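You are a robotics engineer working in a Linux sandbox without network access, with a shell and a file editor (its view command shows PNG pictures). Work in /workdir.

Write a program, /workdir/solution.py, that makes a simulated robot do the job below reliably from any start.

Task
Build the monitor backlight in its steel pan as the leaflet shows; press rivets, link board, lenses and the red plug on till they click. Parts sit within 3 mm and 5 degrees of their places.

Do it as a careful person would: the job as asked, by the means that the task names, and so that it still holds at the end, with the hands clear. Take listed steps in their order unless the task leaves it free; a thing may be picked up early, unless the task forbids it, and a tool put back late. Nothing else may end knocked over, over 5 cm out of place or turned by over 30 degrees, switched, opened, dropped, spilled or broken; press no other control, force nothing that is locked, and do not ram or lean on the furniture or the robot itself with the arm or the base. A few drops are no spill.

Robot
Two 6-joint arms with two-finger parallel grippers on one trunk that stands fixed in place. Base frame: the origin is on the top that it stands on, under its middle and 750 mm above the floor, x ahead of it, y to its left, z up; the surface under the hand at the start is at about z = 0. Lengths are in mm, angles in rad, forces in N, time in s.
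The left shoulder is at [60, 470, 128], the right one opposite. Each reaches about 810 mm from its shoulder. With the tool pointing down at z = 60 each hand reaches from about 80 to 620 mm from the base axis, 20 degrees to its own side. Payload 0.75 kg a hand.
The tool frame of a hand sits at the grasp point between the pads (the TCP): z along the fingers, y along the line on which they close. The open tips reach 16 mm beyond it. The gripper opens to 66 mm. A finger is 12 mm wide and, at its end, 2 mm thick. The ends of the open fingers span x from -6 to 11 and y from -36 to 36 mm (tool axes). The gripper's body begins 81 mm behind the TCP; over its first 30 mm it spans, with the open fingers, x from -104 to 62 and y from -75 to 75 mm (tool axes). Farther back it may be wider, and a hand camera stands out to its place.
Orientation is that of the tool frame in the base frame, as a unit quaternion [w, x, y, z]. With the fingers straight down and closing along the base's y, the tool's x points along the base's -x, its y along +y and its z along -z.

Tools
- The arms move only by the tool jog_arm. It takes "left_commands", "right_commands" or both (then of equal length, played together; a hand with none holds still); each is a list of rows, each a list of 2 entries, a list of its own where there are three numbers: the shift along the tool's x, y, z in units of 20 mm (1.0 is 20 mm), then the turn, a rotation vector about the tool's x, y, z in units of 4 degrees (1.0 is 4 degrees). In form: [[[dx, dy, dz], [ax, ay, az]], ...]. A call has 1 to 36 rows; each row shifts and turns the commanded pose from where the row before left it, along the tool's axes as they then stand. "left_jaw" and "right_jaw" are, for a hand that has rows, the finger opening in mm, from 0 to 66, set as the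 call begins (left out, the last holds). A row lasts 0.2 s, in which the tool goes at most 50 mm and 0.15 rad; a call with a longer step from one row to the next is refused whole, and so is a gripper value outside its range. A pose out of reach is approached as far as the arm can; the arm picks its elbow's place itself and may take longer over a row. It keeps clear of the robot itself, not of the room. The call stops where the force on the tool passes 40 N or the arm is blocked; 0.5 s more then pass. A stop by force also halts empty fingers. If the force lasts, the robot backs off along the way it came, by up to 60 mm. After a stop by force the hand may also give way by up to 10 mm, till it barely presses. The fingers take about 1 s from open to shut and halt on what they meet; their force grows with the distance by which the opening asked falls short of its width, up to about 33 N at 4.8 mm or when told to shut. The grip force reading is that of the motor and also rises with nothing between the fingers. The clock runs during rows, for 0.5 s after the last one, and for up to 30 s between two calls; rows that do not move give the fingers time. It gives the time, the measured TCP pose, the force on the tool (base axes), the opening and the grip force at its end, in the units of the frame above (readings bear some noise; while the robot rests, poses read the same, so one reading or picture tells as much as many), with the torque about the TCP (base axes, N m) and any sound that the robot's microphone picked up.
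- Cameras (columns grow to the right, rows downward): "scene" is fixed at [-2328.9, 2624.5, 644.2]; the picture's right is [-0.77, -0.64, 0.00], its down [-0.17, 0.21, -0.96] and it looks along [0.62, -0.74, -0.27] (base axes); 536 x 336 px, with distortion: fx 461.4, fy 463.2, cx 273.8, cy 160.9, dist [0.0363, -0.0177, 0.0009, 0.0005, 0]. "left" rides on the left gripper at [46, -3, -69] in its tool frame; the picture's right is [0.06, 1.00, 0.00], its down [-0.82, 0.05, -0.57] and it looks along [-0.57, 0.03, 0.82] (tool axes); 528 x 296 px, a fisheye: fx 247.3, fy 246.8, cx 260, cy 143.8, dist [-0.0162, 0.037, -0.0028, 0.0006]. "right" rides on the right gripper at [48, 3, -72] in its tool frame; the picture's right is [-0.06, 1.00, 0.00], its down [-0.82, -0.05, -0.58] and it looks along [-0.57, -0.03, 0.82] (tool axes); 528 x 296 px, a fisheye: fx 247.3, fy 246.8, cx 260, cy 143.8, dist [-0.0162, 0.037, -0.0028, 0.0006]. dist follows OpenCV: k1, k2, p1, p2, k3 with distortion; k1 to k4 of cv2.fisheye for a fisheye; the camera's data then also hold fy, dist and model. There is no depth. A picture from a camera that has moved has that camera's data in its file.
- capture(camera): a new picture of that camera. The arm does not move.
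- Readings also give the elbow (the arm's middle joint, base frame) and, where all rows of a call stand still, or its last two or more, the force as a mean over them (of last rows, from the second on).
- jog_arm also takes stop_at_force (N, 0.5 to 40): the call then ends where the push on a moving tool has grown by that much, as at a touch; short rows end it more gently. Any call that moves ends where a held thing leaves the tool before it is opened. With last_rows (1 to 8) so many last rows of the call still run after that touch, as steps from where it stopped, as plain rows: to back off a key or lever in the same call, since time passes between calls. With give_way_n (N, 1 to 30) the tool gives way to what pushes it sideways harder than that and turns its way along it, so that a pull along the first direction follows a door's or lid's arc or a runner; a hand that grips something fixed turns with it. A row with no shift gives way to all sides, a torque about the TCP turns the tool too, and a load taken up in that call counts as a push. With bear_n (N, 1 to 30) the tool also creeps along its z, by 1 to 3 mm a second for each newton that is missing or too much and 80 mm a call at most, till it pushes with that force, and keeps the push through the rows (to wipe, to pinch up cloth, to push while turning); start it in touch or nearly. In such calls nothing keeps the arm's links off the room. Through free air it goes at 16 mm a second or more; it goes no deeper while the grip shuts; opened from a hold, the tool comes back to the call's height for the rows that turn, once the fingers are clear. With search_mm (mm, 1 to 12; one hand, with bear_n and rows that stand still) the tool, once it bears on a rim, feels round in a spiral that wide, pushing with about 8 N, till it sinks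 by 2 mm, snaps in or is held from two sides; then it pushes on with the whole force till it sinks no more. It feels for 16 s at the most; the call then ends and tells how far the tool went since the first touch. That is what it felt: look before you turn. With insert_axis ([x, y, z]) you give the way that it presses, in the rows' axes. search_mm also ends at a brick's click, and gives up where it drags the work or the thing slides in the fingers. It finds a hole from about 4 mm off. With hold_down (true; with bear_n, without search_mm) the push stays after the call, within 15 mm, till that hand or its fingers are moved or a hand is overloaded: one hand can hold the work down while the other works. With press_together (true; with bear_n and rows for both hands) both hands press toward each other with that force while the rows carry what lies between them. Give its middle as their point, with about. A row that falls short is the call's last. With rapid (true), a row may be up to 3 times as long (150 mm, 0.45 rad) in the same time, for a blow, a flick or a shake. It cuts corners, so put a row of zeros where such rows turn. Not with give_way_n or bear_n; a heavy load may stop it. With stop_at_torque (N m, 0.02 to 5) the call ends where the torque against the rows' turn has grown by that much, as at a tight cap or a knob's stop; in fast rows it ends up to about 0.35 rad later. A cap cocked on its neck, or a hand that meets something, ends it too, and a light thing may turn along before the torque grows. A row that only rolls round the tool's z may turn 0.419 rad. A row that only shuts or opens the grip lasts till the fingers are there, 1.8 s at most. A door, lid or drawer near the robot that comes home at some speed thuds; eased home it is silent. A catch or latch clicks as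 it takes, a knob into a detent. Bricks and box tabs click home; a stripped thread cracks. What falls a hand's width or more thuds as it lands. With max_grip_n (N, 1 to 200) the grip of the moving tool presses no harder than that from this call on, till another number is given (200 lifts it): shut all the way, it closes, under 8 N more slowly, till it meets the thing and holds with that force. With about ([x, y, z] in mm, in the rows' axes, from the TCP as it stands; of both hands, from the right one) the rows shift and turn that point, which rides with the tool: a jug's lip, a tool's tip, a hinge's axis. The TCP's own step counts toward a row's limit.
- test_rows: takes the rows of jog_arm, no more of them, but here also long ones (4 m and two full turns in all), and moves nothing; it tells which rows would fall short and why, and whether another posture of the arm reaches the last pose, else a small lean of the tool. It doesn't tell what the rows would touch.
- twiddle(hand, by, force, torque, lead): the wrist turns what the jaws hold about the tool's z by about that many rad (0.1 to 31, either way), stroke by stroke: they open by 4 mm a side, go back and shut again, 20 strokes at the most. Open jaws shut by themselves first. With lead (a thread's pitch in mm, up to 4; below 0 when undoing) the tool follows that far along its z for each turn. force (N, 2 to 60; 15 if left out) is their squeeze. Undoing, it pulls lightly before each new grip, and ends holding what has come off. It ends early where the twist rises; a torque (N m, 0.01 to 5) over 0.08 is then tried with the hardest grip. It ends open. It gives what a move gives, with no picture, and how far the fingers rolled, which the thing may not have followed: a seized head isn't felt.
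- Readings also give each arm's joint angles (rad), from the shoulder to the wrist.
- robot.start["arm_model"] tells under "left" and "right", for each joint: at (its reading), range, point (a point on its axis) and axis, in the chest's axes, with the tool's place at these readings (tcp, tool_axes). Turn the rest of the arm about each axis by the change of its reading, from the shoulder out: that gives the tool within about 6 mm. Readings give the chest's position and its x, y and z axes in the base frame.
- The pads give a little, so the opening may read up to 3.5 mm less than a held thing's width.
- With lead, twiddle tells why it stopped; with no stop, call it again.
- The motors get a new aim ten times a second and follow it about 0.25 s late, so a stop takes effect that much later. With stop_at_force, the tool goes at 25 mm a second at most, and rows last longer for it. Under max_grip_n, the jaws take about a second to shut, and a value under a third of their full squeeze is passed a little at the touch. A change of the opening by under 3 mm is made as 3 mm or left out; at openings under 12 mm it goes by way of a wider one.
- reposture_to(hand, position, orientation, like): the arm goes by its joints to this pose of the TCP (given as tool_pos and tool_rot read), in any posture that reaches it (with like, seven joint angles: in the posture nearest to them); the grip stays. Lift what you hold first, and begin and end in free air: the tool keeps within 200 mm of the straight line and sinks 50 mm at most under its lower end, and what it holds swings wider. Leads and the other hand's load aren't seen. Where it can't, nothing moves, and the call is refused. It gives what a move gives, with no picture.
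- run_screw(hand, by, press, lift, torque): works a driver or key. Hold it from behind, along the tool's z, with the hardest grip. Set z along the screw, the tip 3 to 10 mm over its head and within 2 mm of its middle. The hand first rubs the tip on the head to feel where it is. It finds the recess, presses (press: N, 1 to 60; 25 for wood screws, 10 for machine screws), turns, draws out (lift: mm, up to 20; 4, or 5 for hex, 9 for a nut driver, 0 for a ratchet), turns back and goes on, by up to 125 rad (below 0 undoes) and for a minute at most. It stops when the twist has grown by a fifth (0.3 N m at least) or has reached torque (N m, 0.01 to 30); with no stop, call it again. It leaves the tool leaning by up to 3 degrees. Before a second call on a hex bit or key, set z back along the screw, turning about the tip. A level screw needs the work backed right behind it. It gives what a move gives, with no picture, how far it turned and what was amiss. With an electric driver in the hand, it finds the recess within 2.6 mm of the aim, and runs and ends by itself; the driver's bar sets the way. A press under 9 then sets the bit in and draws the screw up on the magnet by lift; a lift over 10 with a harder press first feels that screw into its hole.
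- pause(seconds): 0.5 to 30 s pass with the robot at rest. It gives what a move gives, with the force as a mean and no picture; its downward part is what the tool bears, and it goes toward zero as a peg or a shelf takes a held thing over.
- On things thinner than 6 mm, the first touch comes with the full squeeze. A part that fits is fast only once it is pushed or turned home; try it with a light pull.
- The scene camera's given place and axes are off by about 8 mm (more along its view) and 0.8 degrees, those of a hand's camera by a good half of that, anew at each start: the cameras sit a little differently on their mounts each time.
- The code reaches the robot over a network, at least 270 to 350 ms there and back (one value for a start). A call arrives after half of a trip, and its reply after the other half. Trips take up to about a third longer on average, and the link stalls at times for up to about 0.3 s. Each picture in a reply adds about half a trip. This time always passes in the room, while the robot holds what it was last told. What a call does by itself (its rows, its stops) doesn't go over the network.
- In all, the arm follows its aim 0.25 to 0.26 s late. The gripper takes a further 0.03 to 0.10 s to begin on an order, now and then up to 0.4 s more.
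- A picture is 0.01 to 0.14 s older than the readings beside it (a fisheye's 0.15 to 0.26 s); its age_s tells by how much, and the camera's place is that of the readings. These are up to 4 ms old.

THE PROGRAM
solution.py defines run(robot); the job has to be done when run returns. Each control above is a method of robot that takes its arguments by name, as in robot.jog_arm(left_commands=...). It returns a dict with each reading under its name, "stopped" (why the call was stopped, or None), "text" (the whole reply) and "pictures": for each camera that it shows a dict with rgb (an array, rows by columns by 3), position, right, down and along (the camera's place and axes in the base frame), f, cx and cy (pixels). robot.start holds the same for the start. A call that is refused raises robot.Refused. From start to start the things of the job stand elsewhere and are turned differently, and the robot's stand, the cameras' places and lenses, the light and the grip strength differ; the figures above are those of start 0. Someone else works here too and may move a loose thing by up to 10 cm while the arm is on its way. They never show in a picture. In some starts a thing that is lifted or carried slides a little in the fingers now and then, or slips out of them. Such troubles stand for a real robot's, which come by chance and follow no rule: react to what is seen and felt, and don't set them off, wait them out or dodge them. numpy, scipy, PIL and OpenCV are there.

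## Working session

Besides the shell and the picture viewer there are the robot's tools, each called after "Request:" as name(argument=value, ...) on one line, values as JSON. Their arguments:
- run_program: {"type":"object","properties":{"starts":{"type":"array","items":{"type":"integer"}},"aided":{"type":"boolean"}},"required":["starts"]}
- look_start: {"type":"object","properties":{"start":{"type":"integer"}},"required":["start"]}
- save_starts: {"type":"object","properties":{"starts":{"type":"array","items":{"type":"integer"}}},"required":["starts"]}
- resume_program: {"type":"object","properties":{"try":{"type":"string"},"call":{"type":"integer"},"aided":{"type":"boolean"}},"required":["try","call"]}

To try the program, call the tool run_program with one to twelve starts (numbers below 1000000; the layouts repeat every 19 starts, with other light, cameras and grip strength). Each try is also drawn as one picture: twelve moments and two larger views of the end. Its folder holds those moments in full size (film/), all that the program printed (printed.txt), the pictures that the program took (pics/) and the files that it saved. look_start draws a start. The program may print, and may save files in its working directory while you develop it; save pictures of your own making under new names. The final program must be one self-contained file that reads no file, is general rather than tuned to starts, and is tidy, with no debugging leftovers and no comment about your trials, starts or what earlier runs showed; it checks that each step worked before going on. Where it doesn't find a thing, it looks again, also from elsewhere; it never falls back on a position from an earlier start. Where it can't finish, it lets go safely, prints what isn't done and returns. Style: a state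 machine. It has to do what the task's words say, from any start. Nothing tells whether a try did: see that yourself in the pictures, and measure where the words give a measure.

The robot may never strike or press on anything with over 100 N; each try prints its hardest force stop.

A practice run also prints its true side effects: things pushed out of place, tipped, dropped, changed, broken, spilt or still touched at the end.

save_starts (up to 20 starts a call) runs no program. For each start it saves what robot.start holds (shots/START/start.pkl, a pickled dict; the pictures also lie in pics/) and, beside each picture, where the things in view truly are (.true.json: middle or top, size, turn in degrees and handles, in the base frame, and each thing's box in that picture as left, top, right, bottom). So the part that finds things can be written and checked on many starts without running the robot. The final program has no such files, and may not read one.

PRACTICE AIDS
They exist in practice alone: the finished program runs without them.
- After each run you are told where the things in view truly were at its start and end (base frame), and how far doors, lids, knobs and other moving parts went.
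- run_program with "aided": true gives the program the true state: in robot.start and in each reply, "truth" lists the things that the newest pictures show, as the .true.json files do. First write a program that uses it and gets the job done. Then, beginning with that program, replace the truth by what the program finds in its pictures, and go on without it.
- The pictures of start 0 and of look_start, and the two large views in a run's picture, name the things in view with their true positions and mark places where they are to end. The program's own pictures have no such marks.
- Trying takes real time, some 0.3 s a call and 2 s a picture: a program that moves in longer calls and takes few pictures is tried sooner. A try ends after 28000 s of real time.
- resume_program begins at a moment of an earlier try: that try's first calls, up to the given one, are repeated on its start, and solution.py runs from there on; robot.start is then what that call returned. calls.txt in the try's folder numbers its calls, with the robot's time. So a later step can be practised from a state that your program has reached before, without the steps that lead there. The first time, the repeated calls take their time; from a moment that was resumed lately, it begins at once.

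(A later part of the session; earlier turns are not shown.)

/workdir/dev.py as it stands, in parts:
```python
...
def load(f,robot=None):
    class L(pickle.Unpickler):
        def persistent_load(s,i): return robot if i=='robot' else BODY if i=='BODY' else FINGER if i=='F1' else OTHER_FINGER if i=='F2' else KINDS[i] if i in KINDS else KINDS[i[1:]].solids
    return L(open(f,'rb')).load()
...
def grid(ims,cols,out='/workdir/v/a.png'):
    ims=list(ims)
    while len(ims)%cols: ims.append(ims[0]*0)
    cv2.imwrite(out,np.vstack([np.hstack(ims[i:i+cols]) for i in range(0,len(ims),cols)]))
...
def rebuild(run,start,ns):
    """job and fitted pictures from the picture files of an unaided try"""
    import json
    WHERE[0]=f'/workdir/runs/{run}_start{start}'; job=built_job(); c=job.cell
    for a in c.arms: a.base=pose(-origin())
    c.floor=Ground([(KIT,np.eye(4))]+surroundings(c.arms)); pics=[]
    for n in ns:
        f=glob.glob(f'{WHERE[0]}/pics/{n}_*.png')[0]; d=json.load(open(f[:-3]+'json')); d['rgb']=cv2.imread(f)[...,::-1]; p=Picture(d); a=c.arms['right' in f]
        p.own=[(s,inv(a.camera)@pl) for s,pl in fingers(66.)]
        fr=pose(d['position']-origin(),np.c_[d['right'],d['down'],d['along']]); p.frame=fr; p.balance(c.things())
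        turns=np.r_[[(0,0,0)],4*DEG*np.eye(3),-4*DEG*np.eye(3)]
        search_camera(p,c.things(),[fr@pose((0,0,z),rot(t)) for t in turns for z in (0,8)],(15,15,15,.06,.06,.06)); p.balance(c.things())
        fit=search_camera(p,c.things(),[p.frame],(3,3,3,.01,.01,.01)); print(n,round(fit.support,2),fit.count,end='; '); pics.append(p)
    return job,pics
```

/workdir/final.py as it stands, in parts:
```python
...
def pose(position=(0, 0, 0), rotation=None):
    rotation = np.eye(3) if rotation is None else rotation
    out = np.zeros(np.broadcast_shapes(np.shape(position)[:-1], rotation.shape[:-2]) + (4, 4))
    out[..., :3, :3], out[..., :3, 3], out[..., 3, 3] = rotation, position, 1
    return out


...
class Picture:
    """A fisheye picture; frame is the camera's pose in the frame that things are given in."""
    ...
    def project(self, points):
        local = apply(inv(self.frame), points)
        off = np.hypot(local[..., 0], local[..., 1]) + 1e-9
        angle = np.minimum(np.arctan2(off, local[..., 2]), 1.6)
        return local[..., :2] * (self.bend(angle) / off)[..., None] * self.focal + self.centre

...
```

View /workdir/v/a1.png

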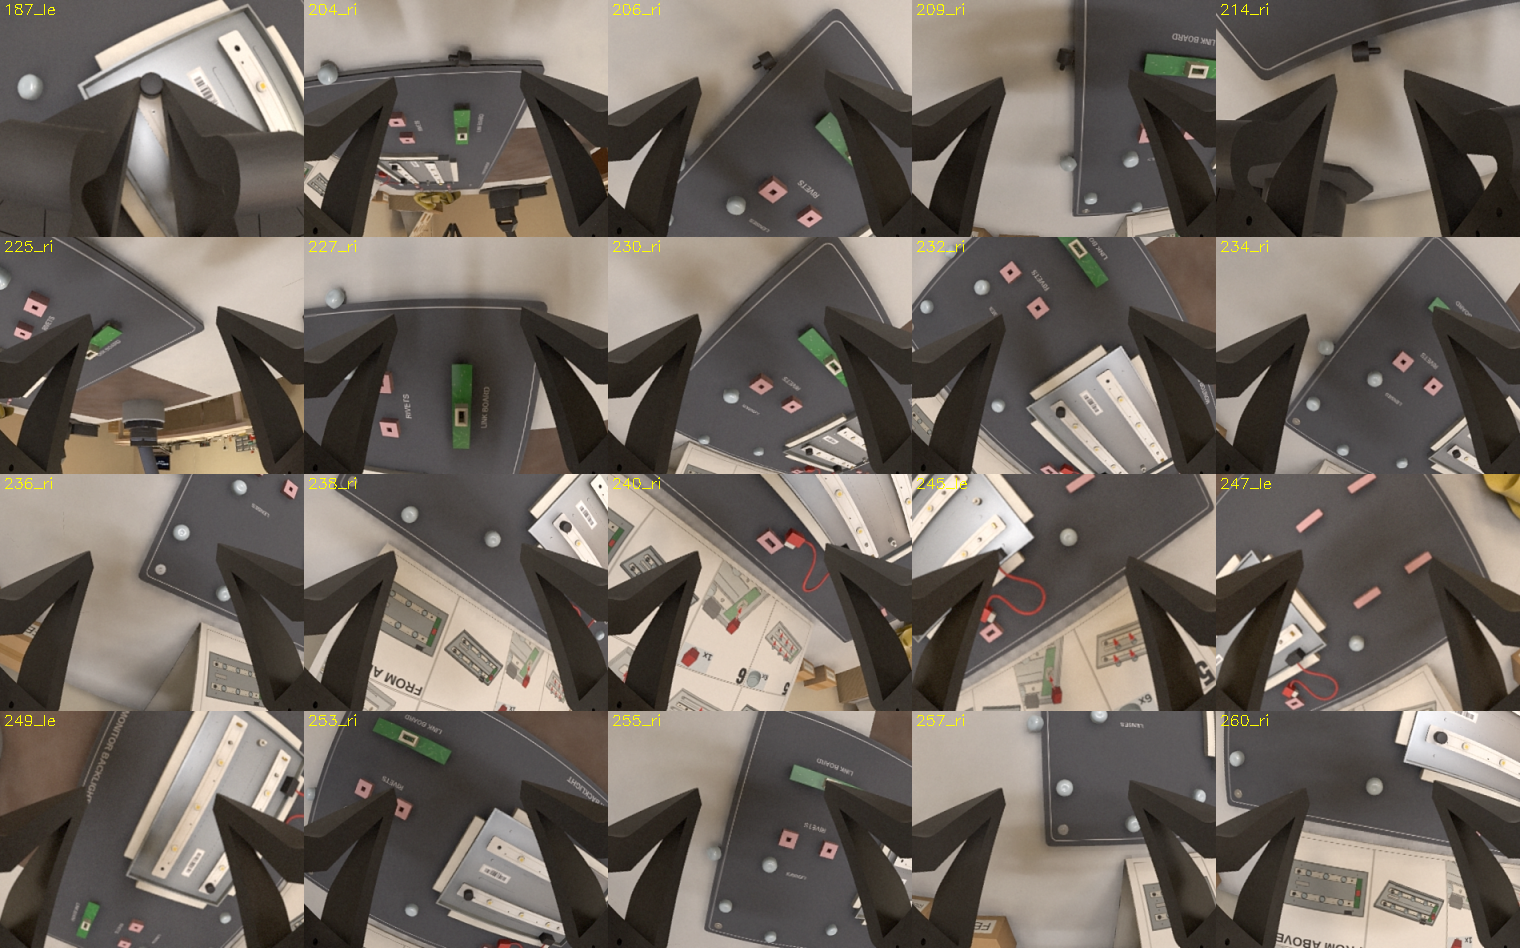

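```bash
cd /workdir && python3 - <<'E'
from dev import *
import json
d='/workdir/runs/039_start76121/pics'; ims=[]
for n,f in sorted((int(os.path.basename(f).split('_')[0]),f) for f in glob.glob(d+'/*.json') if 'scene' not in f):
    if n<220: continue
    j=json.load(open(f)); j['rgb']=cv2.imread(f[:-4]+'png')[...,::-1]; p=Picture(j); p.frame=pose(j['position'],np.c_[j['right'],j['down'],j['along']])
    u=p.project(np.array([143,-398,6.]))
    if 0<u[0]<528 and 0<u[1]<296:
        print(n,u.round(0),end='; '); im=cv2.imread(f[:-4]+'png'); cv2.circle(im,tuple(int(v) for v in u),22,(0,0,255)); cv2.putText(im,str(n),(3,14),0,.5,(0,255,255),1); ims.append(im)
grid(ims[:9],3)
E
cat src/f_cell.py
```

```text
225 [493.  56.]; 264 [ 41. 230.]; 321 [378.  21.]; 357 [ 34. 228.]; 397 [ 32. 256.]; 441 [194. 271.]; from e_move import *
# ---------------------------------------------------------------- finding the kit


def plan_view(things, half, step):
    """Seen from above: 1 where these things are light, -1 where they are dark."""
    xs, ys = (np.arange(-n, n + 1, step) for n in half)
    eye = np.array([0, 0, 3000.0])
    points = np.stack(np.broadcast_arrays(xs[:, None], ys, 10.0), -1)
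    paint = cast(eye, unit(points.reshape(-1, 3) - eye), things)[2].reshape(points.shape[:2])
    return np.where(PAINT_YUV[paint, 0] > 100, 1.0, -1.0).astype(np.float32)


def guess_kit(pictures, things, step=5.0):
    """Lays the pictures on the table and finds the kit's pattern there. Gives the base's pose in the kit."""
    xs, ys = np.arange(-100, 900, step), np.arange(-750, 750, step)
    points = np.stack(np.broadcast_arrays(xs[:, None], ys, 10.0), -1)
    total, count = np.zeros(points.shape[:2], np.float32), np.zeros(points.shape[:2], np.float32)
    for picture in pictures:
        eye, pixels = picture.frame[:3, 3], picture.project(points)
        rays = unit(points - eye)
        free = cast(eye, rays.reshape(-1, 3), picture.riders())[0].reshape(count.shape) == 0
        seen = picture.inside(pixels) & free & (rays[..., 2] < -0.55)
        light = picture.sample(pixels)[..., 0]
        if seen.any():
            total += seen * np.tanh(4 * np.log((light + 1) / (0.55 * np.percentile(light[seen], 92))))
            count += seen
    total /= np.maximum(count, 1)
    pattern = np.pad(plan_view(things, (180, 350), step), ((35, 35), (8, 8)))
    middle, best = (np.array(pattern.shape[::-1]) - 1) / 2, (-np.inf, None)
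    for turn in np.arange(-40, 41, 4.0):
        rotated = cv2.warpAffine(pattern, cv2.getRotationMatrix2D(tuple(middle), turn, 1), pattern.shape[::-1])
        _, score, _, (column, row) = cv2.minMaxLoc(cv2.matchTemplate(total, rotated, cv2.TM_CCORR))
        if score > best[0]:
            best = score, pose((xs[row] + middle[1] * step, ys[column] + middle[0] * step, 0), about(2, turn * DEG))
    return inv(best[1])


def fit_camera(picture, things, sigma, stages, most=600):
    """Corrects the picture's pose so that the things fall where they are seen."""
    fit = Fit([picture], things, [], picture.frame @ FOCUS, sigma, stages, spacing=4, most=most)
    picture.frame = inv(fit.motion) @ picture.frame
    return fit


def search_camera(picture, things, guesses, sigma):
    """Like fit_camera, from several rough guesses."""
    tried = []
    for guess in guesses:
        picture.frame = guess
        tried.append((fit_camera(picture, things, sigma, ((6, 5), (3, 5), (2, 4), (1, 3), (1, 2))), picture.frame))
    fit, picture.frame = max(tried, key=lambda entry: entry[0].support)
    return fit


def fit_mount(arm, pictures):
    """Finds the camera's place on the hand, and its blur, from the open fingers' outlines."""
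    lightest = copy.copy(pictures[0])
    lightest.rgb, lightest.own = np.max([p.rgb for p in pictures], 0), []
    lightest.tint(1)
    guesses = [arm.mount @ pose(d) for d in np.r_[[(0, 0, 0)], 7 * np.eye(3), -7 * np.eye(3), [12 * EZ, -12 * EZ]]]
    fit = search_camera(lightest, fingers(arm.opening), guesses, (7, 7, 9, 0.004, 0.004, 0.004))
    fit = fit_camera(lightest, fingers(arm.opening), (3, 3, 3, 0.01, 0.01, 0.01), ((1, 2), (1, 2)))
    if fit.support > 0.4:
        arm.camera = arm.mount = lightest.frame
        arm.mount_weight = np.linalg.inv(2 * fit.cover + np.diag([0.4, 0.4, 1.5, 0.003, 0.003, 0.003]) ** 2)
    return fit.support


def fit_blur(pictures, things):
    blurs, misfits = np.array([0.6, 0.75, 0.9, 1.1, 1.3, 1.55, 1.8]), []
    for blur in blurs:
        for picture in pictures:
            picture.blur = blur
        misfits.append(np.mean(np.log(np.hstack([Profiles(p, things, [], 1, 6, 200).misfit.min(1) for p in pictures]))))
    return float(blurs[np.argmin(misfits)])


def place_picture(arm, picture):
    """Gives a picture the pose that the arm's readings say, and the fingers that are in its way."""
    picture.frame = arm.tip_at(picture.joints) @ arm.camera
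    picture.own = [(solids, inv(arm.camera) @ place) for solids, place in fingers(picture.opening)]


def fit_arm(arm, pictures, things):
    """Calibrates an arm from its first pictures. Gives how many of them agree."""
    arm.base, arm.offsets, arm.sightings = np.eye(4), np.zeros(6), []
    for picture in pictures:
        place_picture(arm, picture)
    arm.base = guess_kit(pictures, things)
    for rough in (True, True, False):
        arm.sightings = []
        for picture in pictures:
            place_picture(arm, picture)
            picture.balance(things)
            turns = np.r_[[(0, 0, 0)], 3 * DEG * np.eye(3)[:2], -3 * DEG * np.eye(3)[:2]] if rough else [(0, 0, 0)]
            fit = search_camera(picture, things, [picture.frame @ pose(rotation=rot(t)) for t in turns],
                                (15, 15, 15, 0.06, 0.06, 0.06) if rough else (3, 3, 3, 0.01, 0.01, 0.01))
            if fit.support > 0.4:
                arm.sightings.append((picture.joints, picture.frame @ FOCUS, 2 * fit.cover))
        if not arm.sightings:
            return 0
        misses = arm.calibrate(8)
    return int(np.sum(misses < 40))
```

View /workdir/v/a.png

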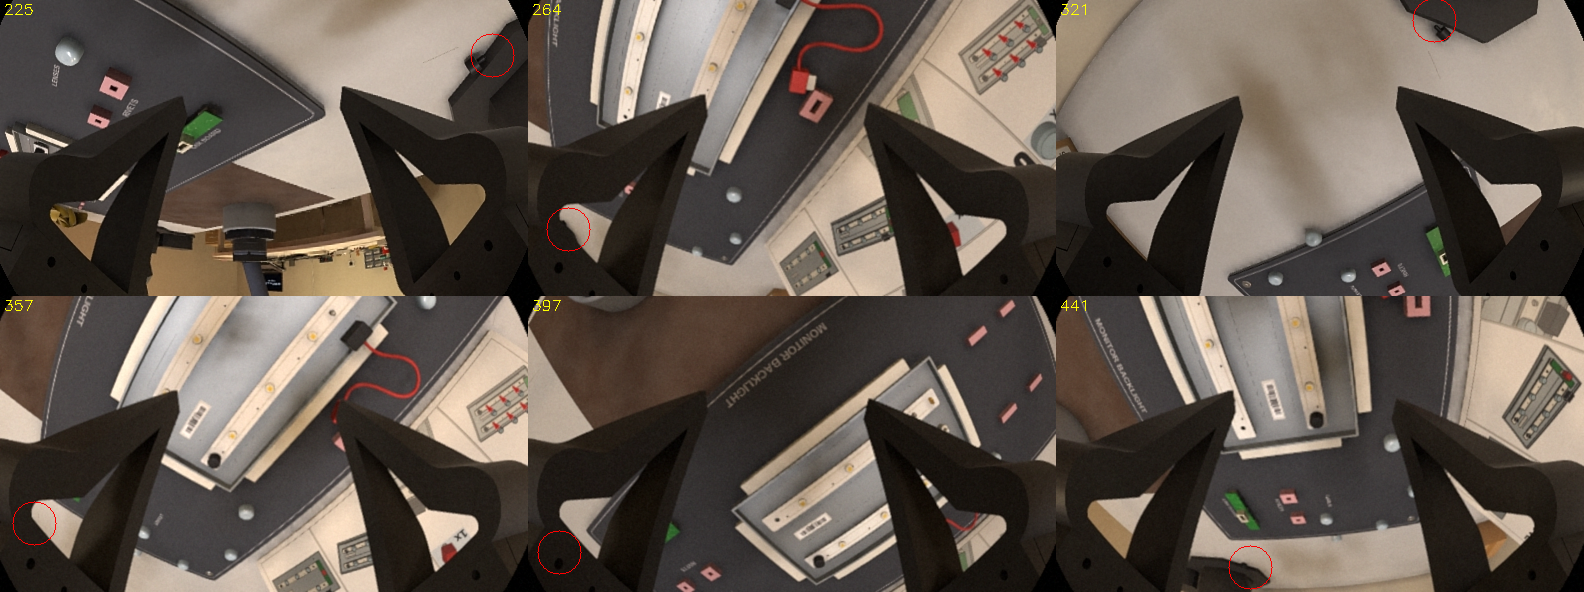

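```bash
cd /workdir && cat src/i_find.py
```

```text
from h_plan import *
# ---------------------------------------------------------------- finding parts in pictures

TO_HUE = np.array([[0.33, 0.42, 0.25], [-1.0, 1.0, 0.0], [-0.5, -0.5, 1.0]])     # brightness, green, blue
LOOKS = {   # paint, how far its brightness and its hue may stray, and the length and width that it covers
    BAR: ("white", 0.2, 0.05, 196, 14), RIVET: ("black", 0.25, 0.06, 9, 9), LINK: ("green", 0.45, 0.2, 86, 10),
    LENS: ("lens", 0.25, 0.04, 13, 13), PLUG: ("red", 0.45, 0.25, 11, 11),
}
HOLDERS = {RIVET: [pose((*spot, HOLDER_TOP)) for spot in RIVET_HOLDERS],
           PLUG: [pose((*PLUG_HOLDER, HOLDER_TOP), about(2, np.pi / 2))]}
NEARBY = 24.0           # how far from its last known place a close look finds a part


def hues(rgb):
    return np.log(np.maximum(rgb, 0) + 12) @ TO_HUE.T


def stencil(length, width, turn, step):
    """Weights that average over an oblong, or over a disc if it is as wide as long."""
    x = np.arange(-int(length / 2 / step) - 1, int(length / 2 / step) + 2) * step
    along, across = x[:, None] * np.cos(turn) + x * np.sin(turn), x * np.cos(turn) - x[:, None] * np.sin(turn)
    inside = (length / 2 - np.hypot(along, across) if length == width
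              else np.minimum(length / 2 - np.abs(along), width / 2 - np.abs(across)))
    weights = np.clip(inside / step + 0.5, 0, 1)
    return weights / weights.sum()


class Traces:
    """How much each spot of the table looks like each kind of part, rather than like what is known to be there."""
    STEP = 2.0

    def __init__(self, pictures, things, floor):
        self.pictures, self.things, self.ground = pictures, things, Ground(things)
        xs, ys = np.arange(-250, 251, self.STEP), np.arange(-530, 361, self.STEP)
        self.points = np.stack(np.broadcast_arrays(xs[:, None], ys, 0.0), -1)
        self.open = (floor.height(self.points) < 25) & (self.ground.height(self.points, 4) < 24.5)
        self.points[..., 2] = np.minimum(self.ground.height(self.points), 10.5) + 5
        self.weight = np.zeros(self.open.shape, np.float32)
        self.votes = {kind: np.zeros_like(self.weight) for kind in LOOKS}
        for picture in pictures:
            self.add(picture, things)

    def add(self, picture, things):
        to, pixels = self.points - picture.frame[:3, 3], picture.project(self.points)
        distance = np.linalg.norm(to, axis=-1)
        steepness = -to[..., 2] / distance
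        seen = picture.inside(pixels, 4) & (steepness > 0.55) & (distance < 380) & self.open
        paint, normal = np.zeros(seen.shape, np.uint8), np.zeros(to.shape) + EZ
        _, _, paint[seen], normal[seen] = cast(picture.frame[:3, 3], unit(to[seen]), things + picture.riders())
        up = normal[..., 2]
        seen &= cv2.dilate(np.uint8(paint == PAINT_NAMES.index("finger")), np.ones((5, 5))) == 0
        seen &= (paint != PAINT_NAMES.index("steel")) | (up > 0.5)          # the pan's walls are mirrors
        if not seen.any():
            return
        colour = hues(picture.sample(pixels, picture.rgb))
        known = hues(PAINT_RGB[paint] * (0.6 + 0.4 * np.clip(up, 0, 1))[..., None])
        light = np.median((colour - known)[seen], 0)
        for number in np.unique(paint[seen]):
            mine = seen & (paint == number)
            if mine.sum() > 1500:
                known[mine] += np.median((colour - known)[mine], 0) - light
        uneven = np.where(seen[..., None], colour - known - light, np.indices(seen.shape).sum(0)[..., None] % 2 * 2 - 1)
        colour -= light + (cv2.medianBlur(np.uint8(np.clip(uneven * 150 + 128.5, 0, 255)), 25) - 128.0) / 150
        low, high = (f(known, np.ones((3, 3))) for f in (cv2.erode, cv2.dilate))
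        strange = np.sum(((colour - np.clip(colour, low, high)) / (0.15, 0.03, 0.04)) ** 2, -1)
        weight = seen * steepness ** 2 * (200 / np.maximum(distance, 150)) ** 2
        self.weight += weight
        for kind, (name, shade, tinge, _, _) in LOOKS.items():
            unlike = np.sum(((colour - hues(np.array(PAINTS[name][:3]))) / (shade, tinge, 1.5 * tinge)) ** 2, -1)
            self.votes[kind] += weight * np.clip((np.minimum(strange, 14) - unlike) / 6, 0, 1)

    def peaks(self, kind, most, around):
        """The likeliest places of this kind of part, as (score, middle, heading of its length)."""
        length, width = LOOKS[kind][3:]
        turns = np.arange(36) * np.pi / 36 if length > width else [0.0]
        share = self.votes[kind] / (self.weight + 0.1)
        scores = np.array([cv2.filter2D(share, -1, stencil(length, width, turn, self.STEP)) for turn in turns])
        if kind is RIVET:                       # unlike a shadow, it has nothing as dark around it
            wide, narrow = (cv2.filter2D(share, -1, stencil(size, size, 0, self.STEP)) for size in (34, 20))
            scores -= 3.06 * wide - 1.06 * narrow
        best, found = scores.max(0), []
        if around is not None:
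            best = best * (np.linalg.norm((self.points - around)[..., :2], axis=-1) < NEARBY)
        for _ in range(most):
            cell = np.unravel_index(best.argmax(), best.shape)
            turn, to = turns[scores[(slice(None), *cell)].argmax()], self.points - self.points[cell]
            top = (best > 0.93 * best[cell]) & (np.linalg.norm(to, axis=-1) < 6)
            found.append((best[cell], self.points[top].mean(0) if top.any() else self.points[cell], turn))
            along, across, _ = np.moveaxis(np.abs(to @ about(2, turn)), -1, 0)
            best = np.where((along < length + 2) & (across < width + 2 + 0.1 * length), 0, best)
        return found

    def sightings(self, kind, most, sockets, last=None):
        """Poses that such a part may have, as (merit, pose).

        It may lie loose or stand in one of the sockets. With its last known pose, only what is near that counts.
        """
        around = None if last is None else apply(last, kind.middle)
        leads = [(middle, heading, []) for score, middle, heading in self.peaks(kind, most, around) if score > 0.25]
        expected = [place for place in sockets if last is None or norm(apply(place, kind.middle) - around) < NEARBY]
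        for place in expected + ([] if last is None else [last]):
            middle = apply(place, kind.core)
            near = [known for spot, _, known in leads if norm((spot - middle)[:2]) < 7]
            if near:
                near[0].append(place)
            else:
                leads.append((middle, np.arctan2(*place[1::-1, int(kind is BAR)]), [place]))
        found = []
        for middle, heading, known in leads:
            views = best_views(self.pictures, middle, 3)
            for end in middle + np.outer((-90, 90), about(2, heading)[:, 0]) if kind is BAR else ():
                views += [view for view in best_views(self.pictures, end, 1) if view not in views]
            if views:
                merit, place = Locator(kind, views, self.things, self.ground, expected).best(middle, heading, known)
                found.append((merit, place))
                note("seen", kind.name, apply(place, kind.middle), merit, place[:3, 2])
        return found


class Locator:
    """Finds how a part lies, on the ground or in one of the sockets."""

    def __init__(self, kind, views, things, ground, sockets):
        self.kind, self.views, self.things, self.ground, self.sockets = kind, views, things, ground, sockets
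        self.patches = []

    def best(self, middle, heading, known):
        """The merit and pose of the best fit near a point; known poses are tried as well."""
        kind, tried = self.kind, []
        for fine, count, steps in ((False, 5, (2.0, 1.0)), (True, 8, (1.4,)), (True, 8, (0.8,))):
            self.patches = [Patch(view, middle, kind.reach + 7, self.things, fine) for view in self.views]
            guesses = known + [place for _, place in tried] + guesses_for(kind, middle, heading, self.ground)
            tried = distinct(kind, [self.rated(guess) for guess in guesses], count)
            if not fine and tried[0][0] < 0.2 and kind is not BAR:      # a bar is hardly lighter than the pan
                return tried[0]
            tried = distinct(kind, [self.climb(gain, place, steps) for gain, place in tried], 5)
            middle = apply(tried[0][1], kind.core)
        over = pose(kind.core, about(0, np.pi)) @ pose(-kind.core)
        tried += [self.rated(self.rested(place @ over)) for _, place in tried[:2] if kind is not BAR]
        return max((self.judged(self.climb(gain, place, (0.5,))[1]) for gain, place in tried), key=merit_of)

    def socketed(self, place):
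        return place[2, 2] > 0.75 and any(norm(place[:3, 3] - s[:3, 3]) < 2 + self.kind.engaged for s in self.sockets)

    def rested(self, place):
        return place if self.socketed(place) else grounded(self.kind, place, self.ground)

    def rated(self, place):
        return np.mean([patch.gain(self.kind.solids, place) for patch in self.patches]), place

    def climb(self, gain, place, steps):
        """Shifts and turns the part step by step for as long as that explains the pictures better."""
        kind = self.kind
        for step in steps:
            for axis in (0, 1, 2, 3, 4, 5)[:5 + bool(kind.turns)]:
                for way in (step, -step) if axis != 2 or self.socketed(place) else ():
                    before = gain
                    for _ in range(3):
                        turn = pose(kind.core, about(axis % 3, 1.3 * way / kind.reach)) @ pose(-kind.core)
                        moved = place @ turn if axis > 2 else shifted(place, way * np.eye(3)[axis])
                        tried = self.rated(self.rested(moved))
                        if tried[0] <= gain:
                            break
                        gain, place = tried
                    if gain > before:
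                        break
        return gain, place

    def judged(self, place):
        """The merit of a pose after fitting its edges, and that pose."""
        kind = self.kind
        if kind.reach > 20:
            place, _ = refine(kind, place, self.views, self.things, (3, 3, 1, 0.1, 0.1, 0.25), ((2, 5), (1, 3)), 120)
        place, fit = refine(kind, place, self.views, self.things)
        points, amiss = apply(place, kind.points), 0.0
        if not self.socketed(place):
            hovers, sunk = self.ground.gap(points, 2), -self.ground.gap(points, -2)
            topples = apply(grounded(kind, place, self.ground) - dropped(kind, place, self.ground), kind.middle)[2]
            amiss = (0.2 * np.clip(max(hovers, sunk) - 1, 0, 3)
                     + 0.06 * np.clip(topples - 0.3, 0, 2) * (kind is not PLUG))
        return 0.6 * fit.support + self.rated(place)[0] - amiss, place


def alike(kind, place, other):
    """Whether a part looks much the same in two poses."""
    between = place[:3, :3].T @ other[:3, :3]
    heading = between[0, 0] if kind is BAR else abs(between[0, 0]) if kind.turns else 1
    return min(heading, between[2, 2]) > 0.97 and norm((place - other)[:3, 3]) < 2.5


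def distinct(kind, rated, count):
    """The best of these rated poses, leaving out those that are much like a better one."""
    kept = []
    for merit, place in sorted(rated, key=merit_of, reverse=True):
        if len(kept) < count and not any(alike(kind, place, other) for _, other in kept):
            kept.append((merit, place))
    return kept


def grounded(kind, place, ground):
    return shifted(place, -ground.gap(apply(place, kind.points), 0) * EZ)


def dropped(kind, place, ground):
    """The pose lowered onto the ground, and tipped as far as that lets it sink."""
    middle = apply(place, kind.middle)
    tips = np.array([0, 1, 2, 3.5, 5, 7, 10, 14, 18, 23, 28, 32, 36, 40, 44]) * DEG
    ways = about(2, np.arange(8) * np.pi / 4)[:, None]
    turns = (ways @ about(0, tips) @ np.swapaxes(ways, -1, -2)).reshape(-1, 3, 3)
    places = pose(middle, turns) @ pose(-middle) @ place
    gaps = ground.gap(spread_out(places, kind.points), 0)
    best = np.argmax(gaps - 1.5 * np.tile(tips, 8))
    return shifted(places[best], -gaps[best] * EZ)


def guesses_for(kind, middle, heading, ground):
    """The ways in which a part may lie with its bulk about here. A long part needs the heading of its length."""
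    if kind.reach < 20:
        turns = [about(2, heading) @ about(0, tilt * DEG) @ about(2, roll)
                 for tilt, count in ((0, 1), (30, 6), (60, 10), (90, 12), (120, 10), (150, 6), (180, 1))
                 for heading in np.arange(count) * 2 * np.pi / count
                 for roll in np.arange(6 if kind.turns else 1) * np.pi / 6]
        return [grounded(kind, pose(middle, turn) @ pose(-kind.core), ground) for turn in turns]
    along, heading = np.array([np.cos(heading), np.sin(heading), 0]), heading - (kind is BAR) * np.pi / 2
    return [dropped(kind, pose(middle + slide * along, about(2, heading + turn)) @ rest, ground)
            for rest in kind.rests for turn in (0, np.pi) for slide in ((-8, 0, 8) if kind is BAR else (0,))]


def refine(kind, place, pictures, others, sigma=(1.5, 1.5, 0.7, 0.05, 0.05, 0.1), stages=((1, 3), (1, 2)), most=300):
    """The pose near this one that fits the pictures best, and that fit."""
    fit = Fit(pictures, [(kind.solids, place)], others, pose(apply(place, kind.middle)), sigma, stages, 2.5, most)
    return fit.motion @ place, fit


def confirm(kind, place, pictures, others, sigma):
    """The merit of a part that is expected about here, and its pose."""
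    pictures = shown(kind, pictures)
    place, fit = refine(kind, place, pictures, others, sigma)
    gains = [Patch(p, apply(place, kind.core), kind.reach + 7, others, True).gain(kind.solids, place) for p in pictures]
    note("confirm", fit.support, fit.count, np.mean(gains), fit.twist[:3])
    return 0.6 * fit.support + np.mean(gains), place


def shown(kind, pictures):
    """The pictures as they show this kind of part best."""
    return pictures if kind is PLUG else [picture.without_cord() for picture in pictures]


def best_views(pictures, point, count):
    """The pictures that show a point best."""
    rated = []
    for picture in pictures:
        around, eye = point + 9 * np.r_[np.eye(3)[:2], -np.eye(3)[:2]], picture.frame[:3, 3]
        inside = picture.inside(picture.project(around), 6).all()
        if inside and not cast(eye, unit(around - eye), picture.riders())[0].any():
            rated.append(((eye - point)[2] ** 0.5 / norm(eye - point) ** 1.5, len(rated), picture))
    return [picture for _, _, picture in sorted(rated, reverse=True)[:count]]


def cord_near(part, pictures):
    """The ground that the cord makes around another part: all that is red in every picture."""
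    xs, ys = (np.arange(-40, 41) + round(part.middle[k]) for k in (0, 1))
    cord = CordNearby()
    for z in np.arange(2.0, 36, 2):
        points = np.stack(np.broadcast_arrays(xs[:, None], ys, z), -1)
        pixels = [picture.project(points) for picture in pictures]
        red = np.all([is_red(p.sample(at, p.rgb)) & p.inside(at) for p, at in zip(pictures, pixels)], 0)
        cells = np.clip(points[red, :2].astype(int) - cord.CORNER, 0, cord.SIZE - 1)
        cord.heights[cells[:, 0], cells[:, 1]] = z
    return cord


def held_part(kind, expected, pads, picture, things):
    """How well a part is seen between the pads, where it may have slid a little, and its pose."""
    patch = Patch(picture, apply(expected, kind.core), kind.reach + 9, things, True)
    turn, tried = 0.02 if kind is BAR else 0.05, []
    for x, z, pitch in ((0, 0, 0), (2.5, 1.3, 0), (-2.5, -1.3, 0), (0, 3, 0), (0, 0, 4), (0, 0, -4)):
        start = pads @ exp6(np.array([x, 0, z, 0, pitch * turn, 0.0])) @ inv(pads) @ expected
        fit = Fit([picture], [(kind.solids, start)], things, pads, (0.6, 0.4, 0.45, 0.01, turn, 0.02),
                  ((2, 4), (1, 3), (1, 2)), 2.0)
        tried.append((0.6 * fit.support + patch.gain(kind.solids, fit.motion @ start), fit.support, fit.motion @ start))
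    best = max(tried, key=merit_of)
    return (best if best[0] > tried[0][0] + 0.22 else tried[0])[1:]


def held_plug(kind, expected, pads, picture, things):
    """The same for the plug, which its cord, or a push beside the socket, can draw out and tip by any angle."""
    core, axis, tried = apply(expected, kind.core), pads[:3, 1], []
    rough, patch = (Patch(picture, core, kind.reach + 9, things, fine) for fine in (False, True))
    across = unit(np.cross(picture.frame[:3, 3] - core, axis))
    away = np.cross(across, axis)
    pivot = pose(core, np.c_[across, axis, away])
    for tipped in pivot @ turned(1, np.r_[-108:-35:12, -24:25:8, 36:109:12] * DEG) @ inv(pivot) @ expected:
        starts = shifted(tipped, 2 * away + np.outer(np.linspace(-6, 6, 9), across))
        likeliest = max(starts, key=lambda place: rough.gain(kind.solids, place))
        for start in shifted(likeliest, np.outer((-2, 0.5, 3, 5.5), away)):
            fit = Fit([picture], [(kind.solids, start)], things, pose(apply(start, kind.core), pivot[:3, :3]),
                      (1.5, 0.4, 1.5, 0.01, 0.1, 0.02), ((2, 4), (1, 3), (1, 2)), 2.0)
            place = fit.motion @ start
            unlikely = (0.012 * norm(apply(place, kind.core) - core - away)
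                        + min(0.57 * norm(rotvec(inv(expected) @ place)), 0.1))
            tried.append((fit.support + patch.gain(kind.solids, place) - unlikely, fit.support, place))
    top, support, best = max(tried, key=merit_of)
    offs = np.array([log6(inv(best) @ place) for _, _, place in tried])
    weights = np.exp([(merit - top) / 0.08 for merit, _, _ in tried]) * (np.linalg.norm(offs[:, 3:], axis=1) < 0.3)
    return support, best @ exp6(np.average(offs, 0, weights))


def cord_signs(picture, plug):
    """For each pixel how much it speaks for or against the cord; nothing where the fingers or the plug are."""
    pixels = picture.grid(3)
    flat = pixels.reshape(-1, 2)
    hidden = cast(picture.frame[:3, 3], picture.rays(flat), picture.riders() + [(PLUG.solids[:1], plug)])[0] > 0
    clear = np.uint8(picture.inside(flat) & ~hidden).reshape(pixels.shape[:2])
    clear = cv2.erode(cv2.resize(clear, picture.size.tolist(), interpolation=cv2.INTER_NEAREST), np.ones((3, 3)))
    red = np.log((picture.rgb[..., 0] + 12) / (picture.rgb[..., 1] + 12))
    red = cv2.dilate(red, cv2.getStructuringElement(cv2.MORPH_CROSS, (3, 3)))
    return np.float32(clear * np.clip((red - 0.45) / 0.4, -1, 1))


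def trace_cord(plug, pictures, ground, beam=500):
    """Follows the cord step by step from either end of the plug to the pan, keeping the likeliest ways.

    Gives the cord, with the plug's pose turned so that its x is toward it.
    """
    signs = [cord_signs(picture, plug) for picture in pictures]
    bends = np.array([(0, angle * np.cos(t), angle * np.sin(t)) for angle, count in ((0, 1), (10, 6), (21, 8), (34, 10))
                      for t in np.arange(count) * 2 * np.pi / count]) * DEG
    turns, ends = np.array([rot(bend) for bend in bends]), plug @ turned(2, np.array([0, np.pi]))
    paths, frames, scores, sides = spread_out(ends, ROOT[None]), ends[:, :3, :3], np.zeros(2), np.arange(2)
    for left in range(CORD_STEPS)[::-1]:
        frames = frames[:, None] @ turns
        points = paths[:, None, -1] + CORD_STEP * frames[..., 0]
        seen = np.array([picture.sample(picture.project(points), sign) for picture, sign in zip(pictures, signs)])
        scores = (scores[:, None] + np.minimum(np.maximum(seen, 0).sum(0), 1.3) + np.minimum(seen, 0).sum(0)
                  - 2.5 * np.sum(bends ** 2, 1) - np.clip(ground.height(points, -2) + 1 - points[..., 2], 0, 5))
        short = np.linalg.norm(points - OUTLET - min(left, 3) * CORD_STEP * EX, axis=-1) - max(left - 3, 0) * CORD_STEP
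        best = np.argsort(0.3 * np.maximum(short - 4, 0) - scores, None)[:4 * beam]
        parents, points, frames = best // len(turns), points.reshape(-1, 3)[best], frames.reshape(-1, 3, 3)[best]
        kept = np.sort(np.unique(np.c_[points / 1.5, 3 * frames[..., 0]].round(), axis=0, return_index=True)[1])[:beam]
        parents, frames, scores = parents[kept], frames[kept], scores.ravel()[best[kept]]
        paths, sides = np.concatenate([paths[parents], points[kept, None]], 1), sides[parents]
        scores -= 3 * (np.linalg.norm(paths[:, :-5] - paths[:, -1:], axis=-1).min(1, initial=9) < 3)
    note("cord", sides[0], scores[0], norm(paths[0, -1] - OUTLET))
    return Cord(paths[0], ends[sides[0]])
```

```bash
cd /workdir && python3 - <<'E'
import json,glob,numpy as np,os
d='/workdir/runs/039_start76049/pics'
for n,f in sorted((int(os.path.basename(f).split('_')[0]),f) for f in glob.glob(d+'/*.json') if 'scene' not in f):
    if n>100:
        j=json.load(open(f)); p=np.array(j['position']); a=np.array(j['along']); t=p-a*((p[2]-12)/a[2]); print(n,os.path.basename(f)[4:5],*t[:2].round(0).astype(int),end=' | ')
E
echo; grep -n pause runs/039_start76049/calls.txt
```

```text
101 l 420 184 | 104 l 359 142 | 109 l 341 195 | 125 l 300 2 | 139 l 380 48 | 141 l 343 -31 | 146 r 280 -189 | 148 r 297 -235 | 150 r 331 -241 | 156 r 331 -1080 | 170 r 357 -80 | 193 r 428 157 | 195 r 474 98 | 197 r 513 80 | 205 l 459 13 | 228 l 267 129 | 230 l 242 97 | 232 l 237 69 | 239 l 219 108 | 255 l 616 -89 | 272 r 252 -257 | 274 r 257 -310 | 276 r 278 -337 | 278 r 306 -153 | 280 r 321 -294 | 282 r 483 -306 | 285 r 490 -138 | 287 r 492 28 | 291 l 450 109 | 293 l 358 194 | 295 l 256 -29 | 300 r 201 -339 | 302 r 231 -367 | 304 r 259 -370 | 311 r 196 -373 | 332 r 255 -375 | 334 r 250 -413 | 336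 r 225 -439 | 341 r 231 -414 | 351 r 221 -336 | 353 r 253 -386 | 355 r 264 -414 | 361 r 97 -256 | 380 r 218 -337 | 383 r 248 -385 | 385 r 260 -412 | 390 r 199 -368 | 399 r 197 -332 | 402 r 232 -360 | 404 r 262 -363 | 409 r 230 -409 | 418 r 261 -365 | 420 r 250 -407 | 423 r 225 -436 | 429 r 196 -366 | 458 r 279 -204 | 460 r 292 -261 | 462 r 325 -270 | 468 r 265 -266 | 478 r 332 195 | 499 r 470 -118 | 501 r 484 -159 | 503 r 502 -188 | 508 r 478 -118 | 526 r 395 95 | 537 r 408 -145 | 539 r 415 -189 | 541 r 437 -216 | 546 r 426 -178 | 557 r 309 82 | 568 r 529 -274 | 570 r 527 -314 | 572 r 530 -342 | 577 r 470 -321 | 593 r 383 29 | 604 r 485 -223 | 606 r 487 -269 | 608 r 501 -301 | 614 r 486 -270 | 628 r 308 19 | 639 r 362 -204 | 641 r 370 -252 | 643 r 395 -267 | 649 r 367 -248 | 659 r 381 -37 | 670 r 410 -244 | 672 r 409 -291 | 674 r 432 -309 | 679 r 410 -294 | 697 r 305 -34 | 711 l 445 159 | 713 l 409 120 | 715 l 387 86 | 717 l 443 68 | 723 l 415 149 | 748 l 514 188 | 750 l 502 148 | 752 l 509 114 | 754 l 473 72 | 762 r 516 360 | 773 r 325 69 | 809 r 354 -19 | 813 l 357 27 | 815 l 367 -5 | 817 l 321 -34 | 819 l 281 -58 | 
290:290 562.5 s pause
308:308 600.6 s pause
354:354 693.2 s pause
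372:372 726.3 s pause
```

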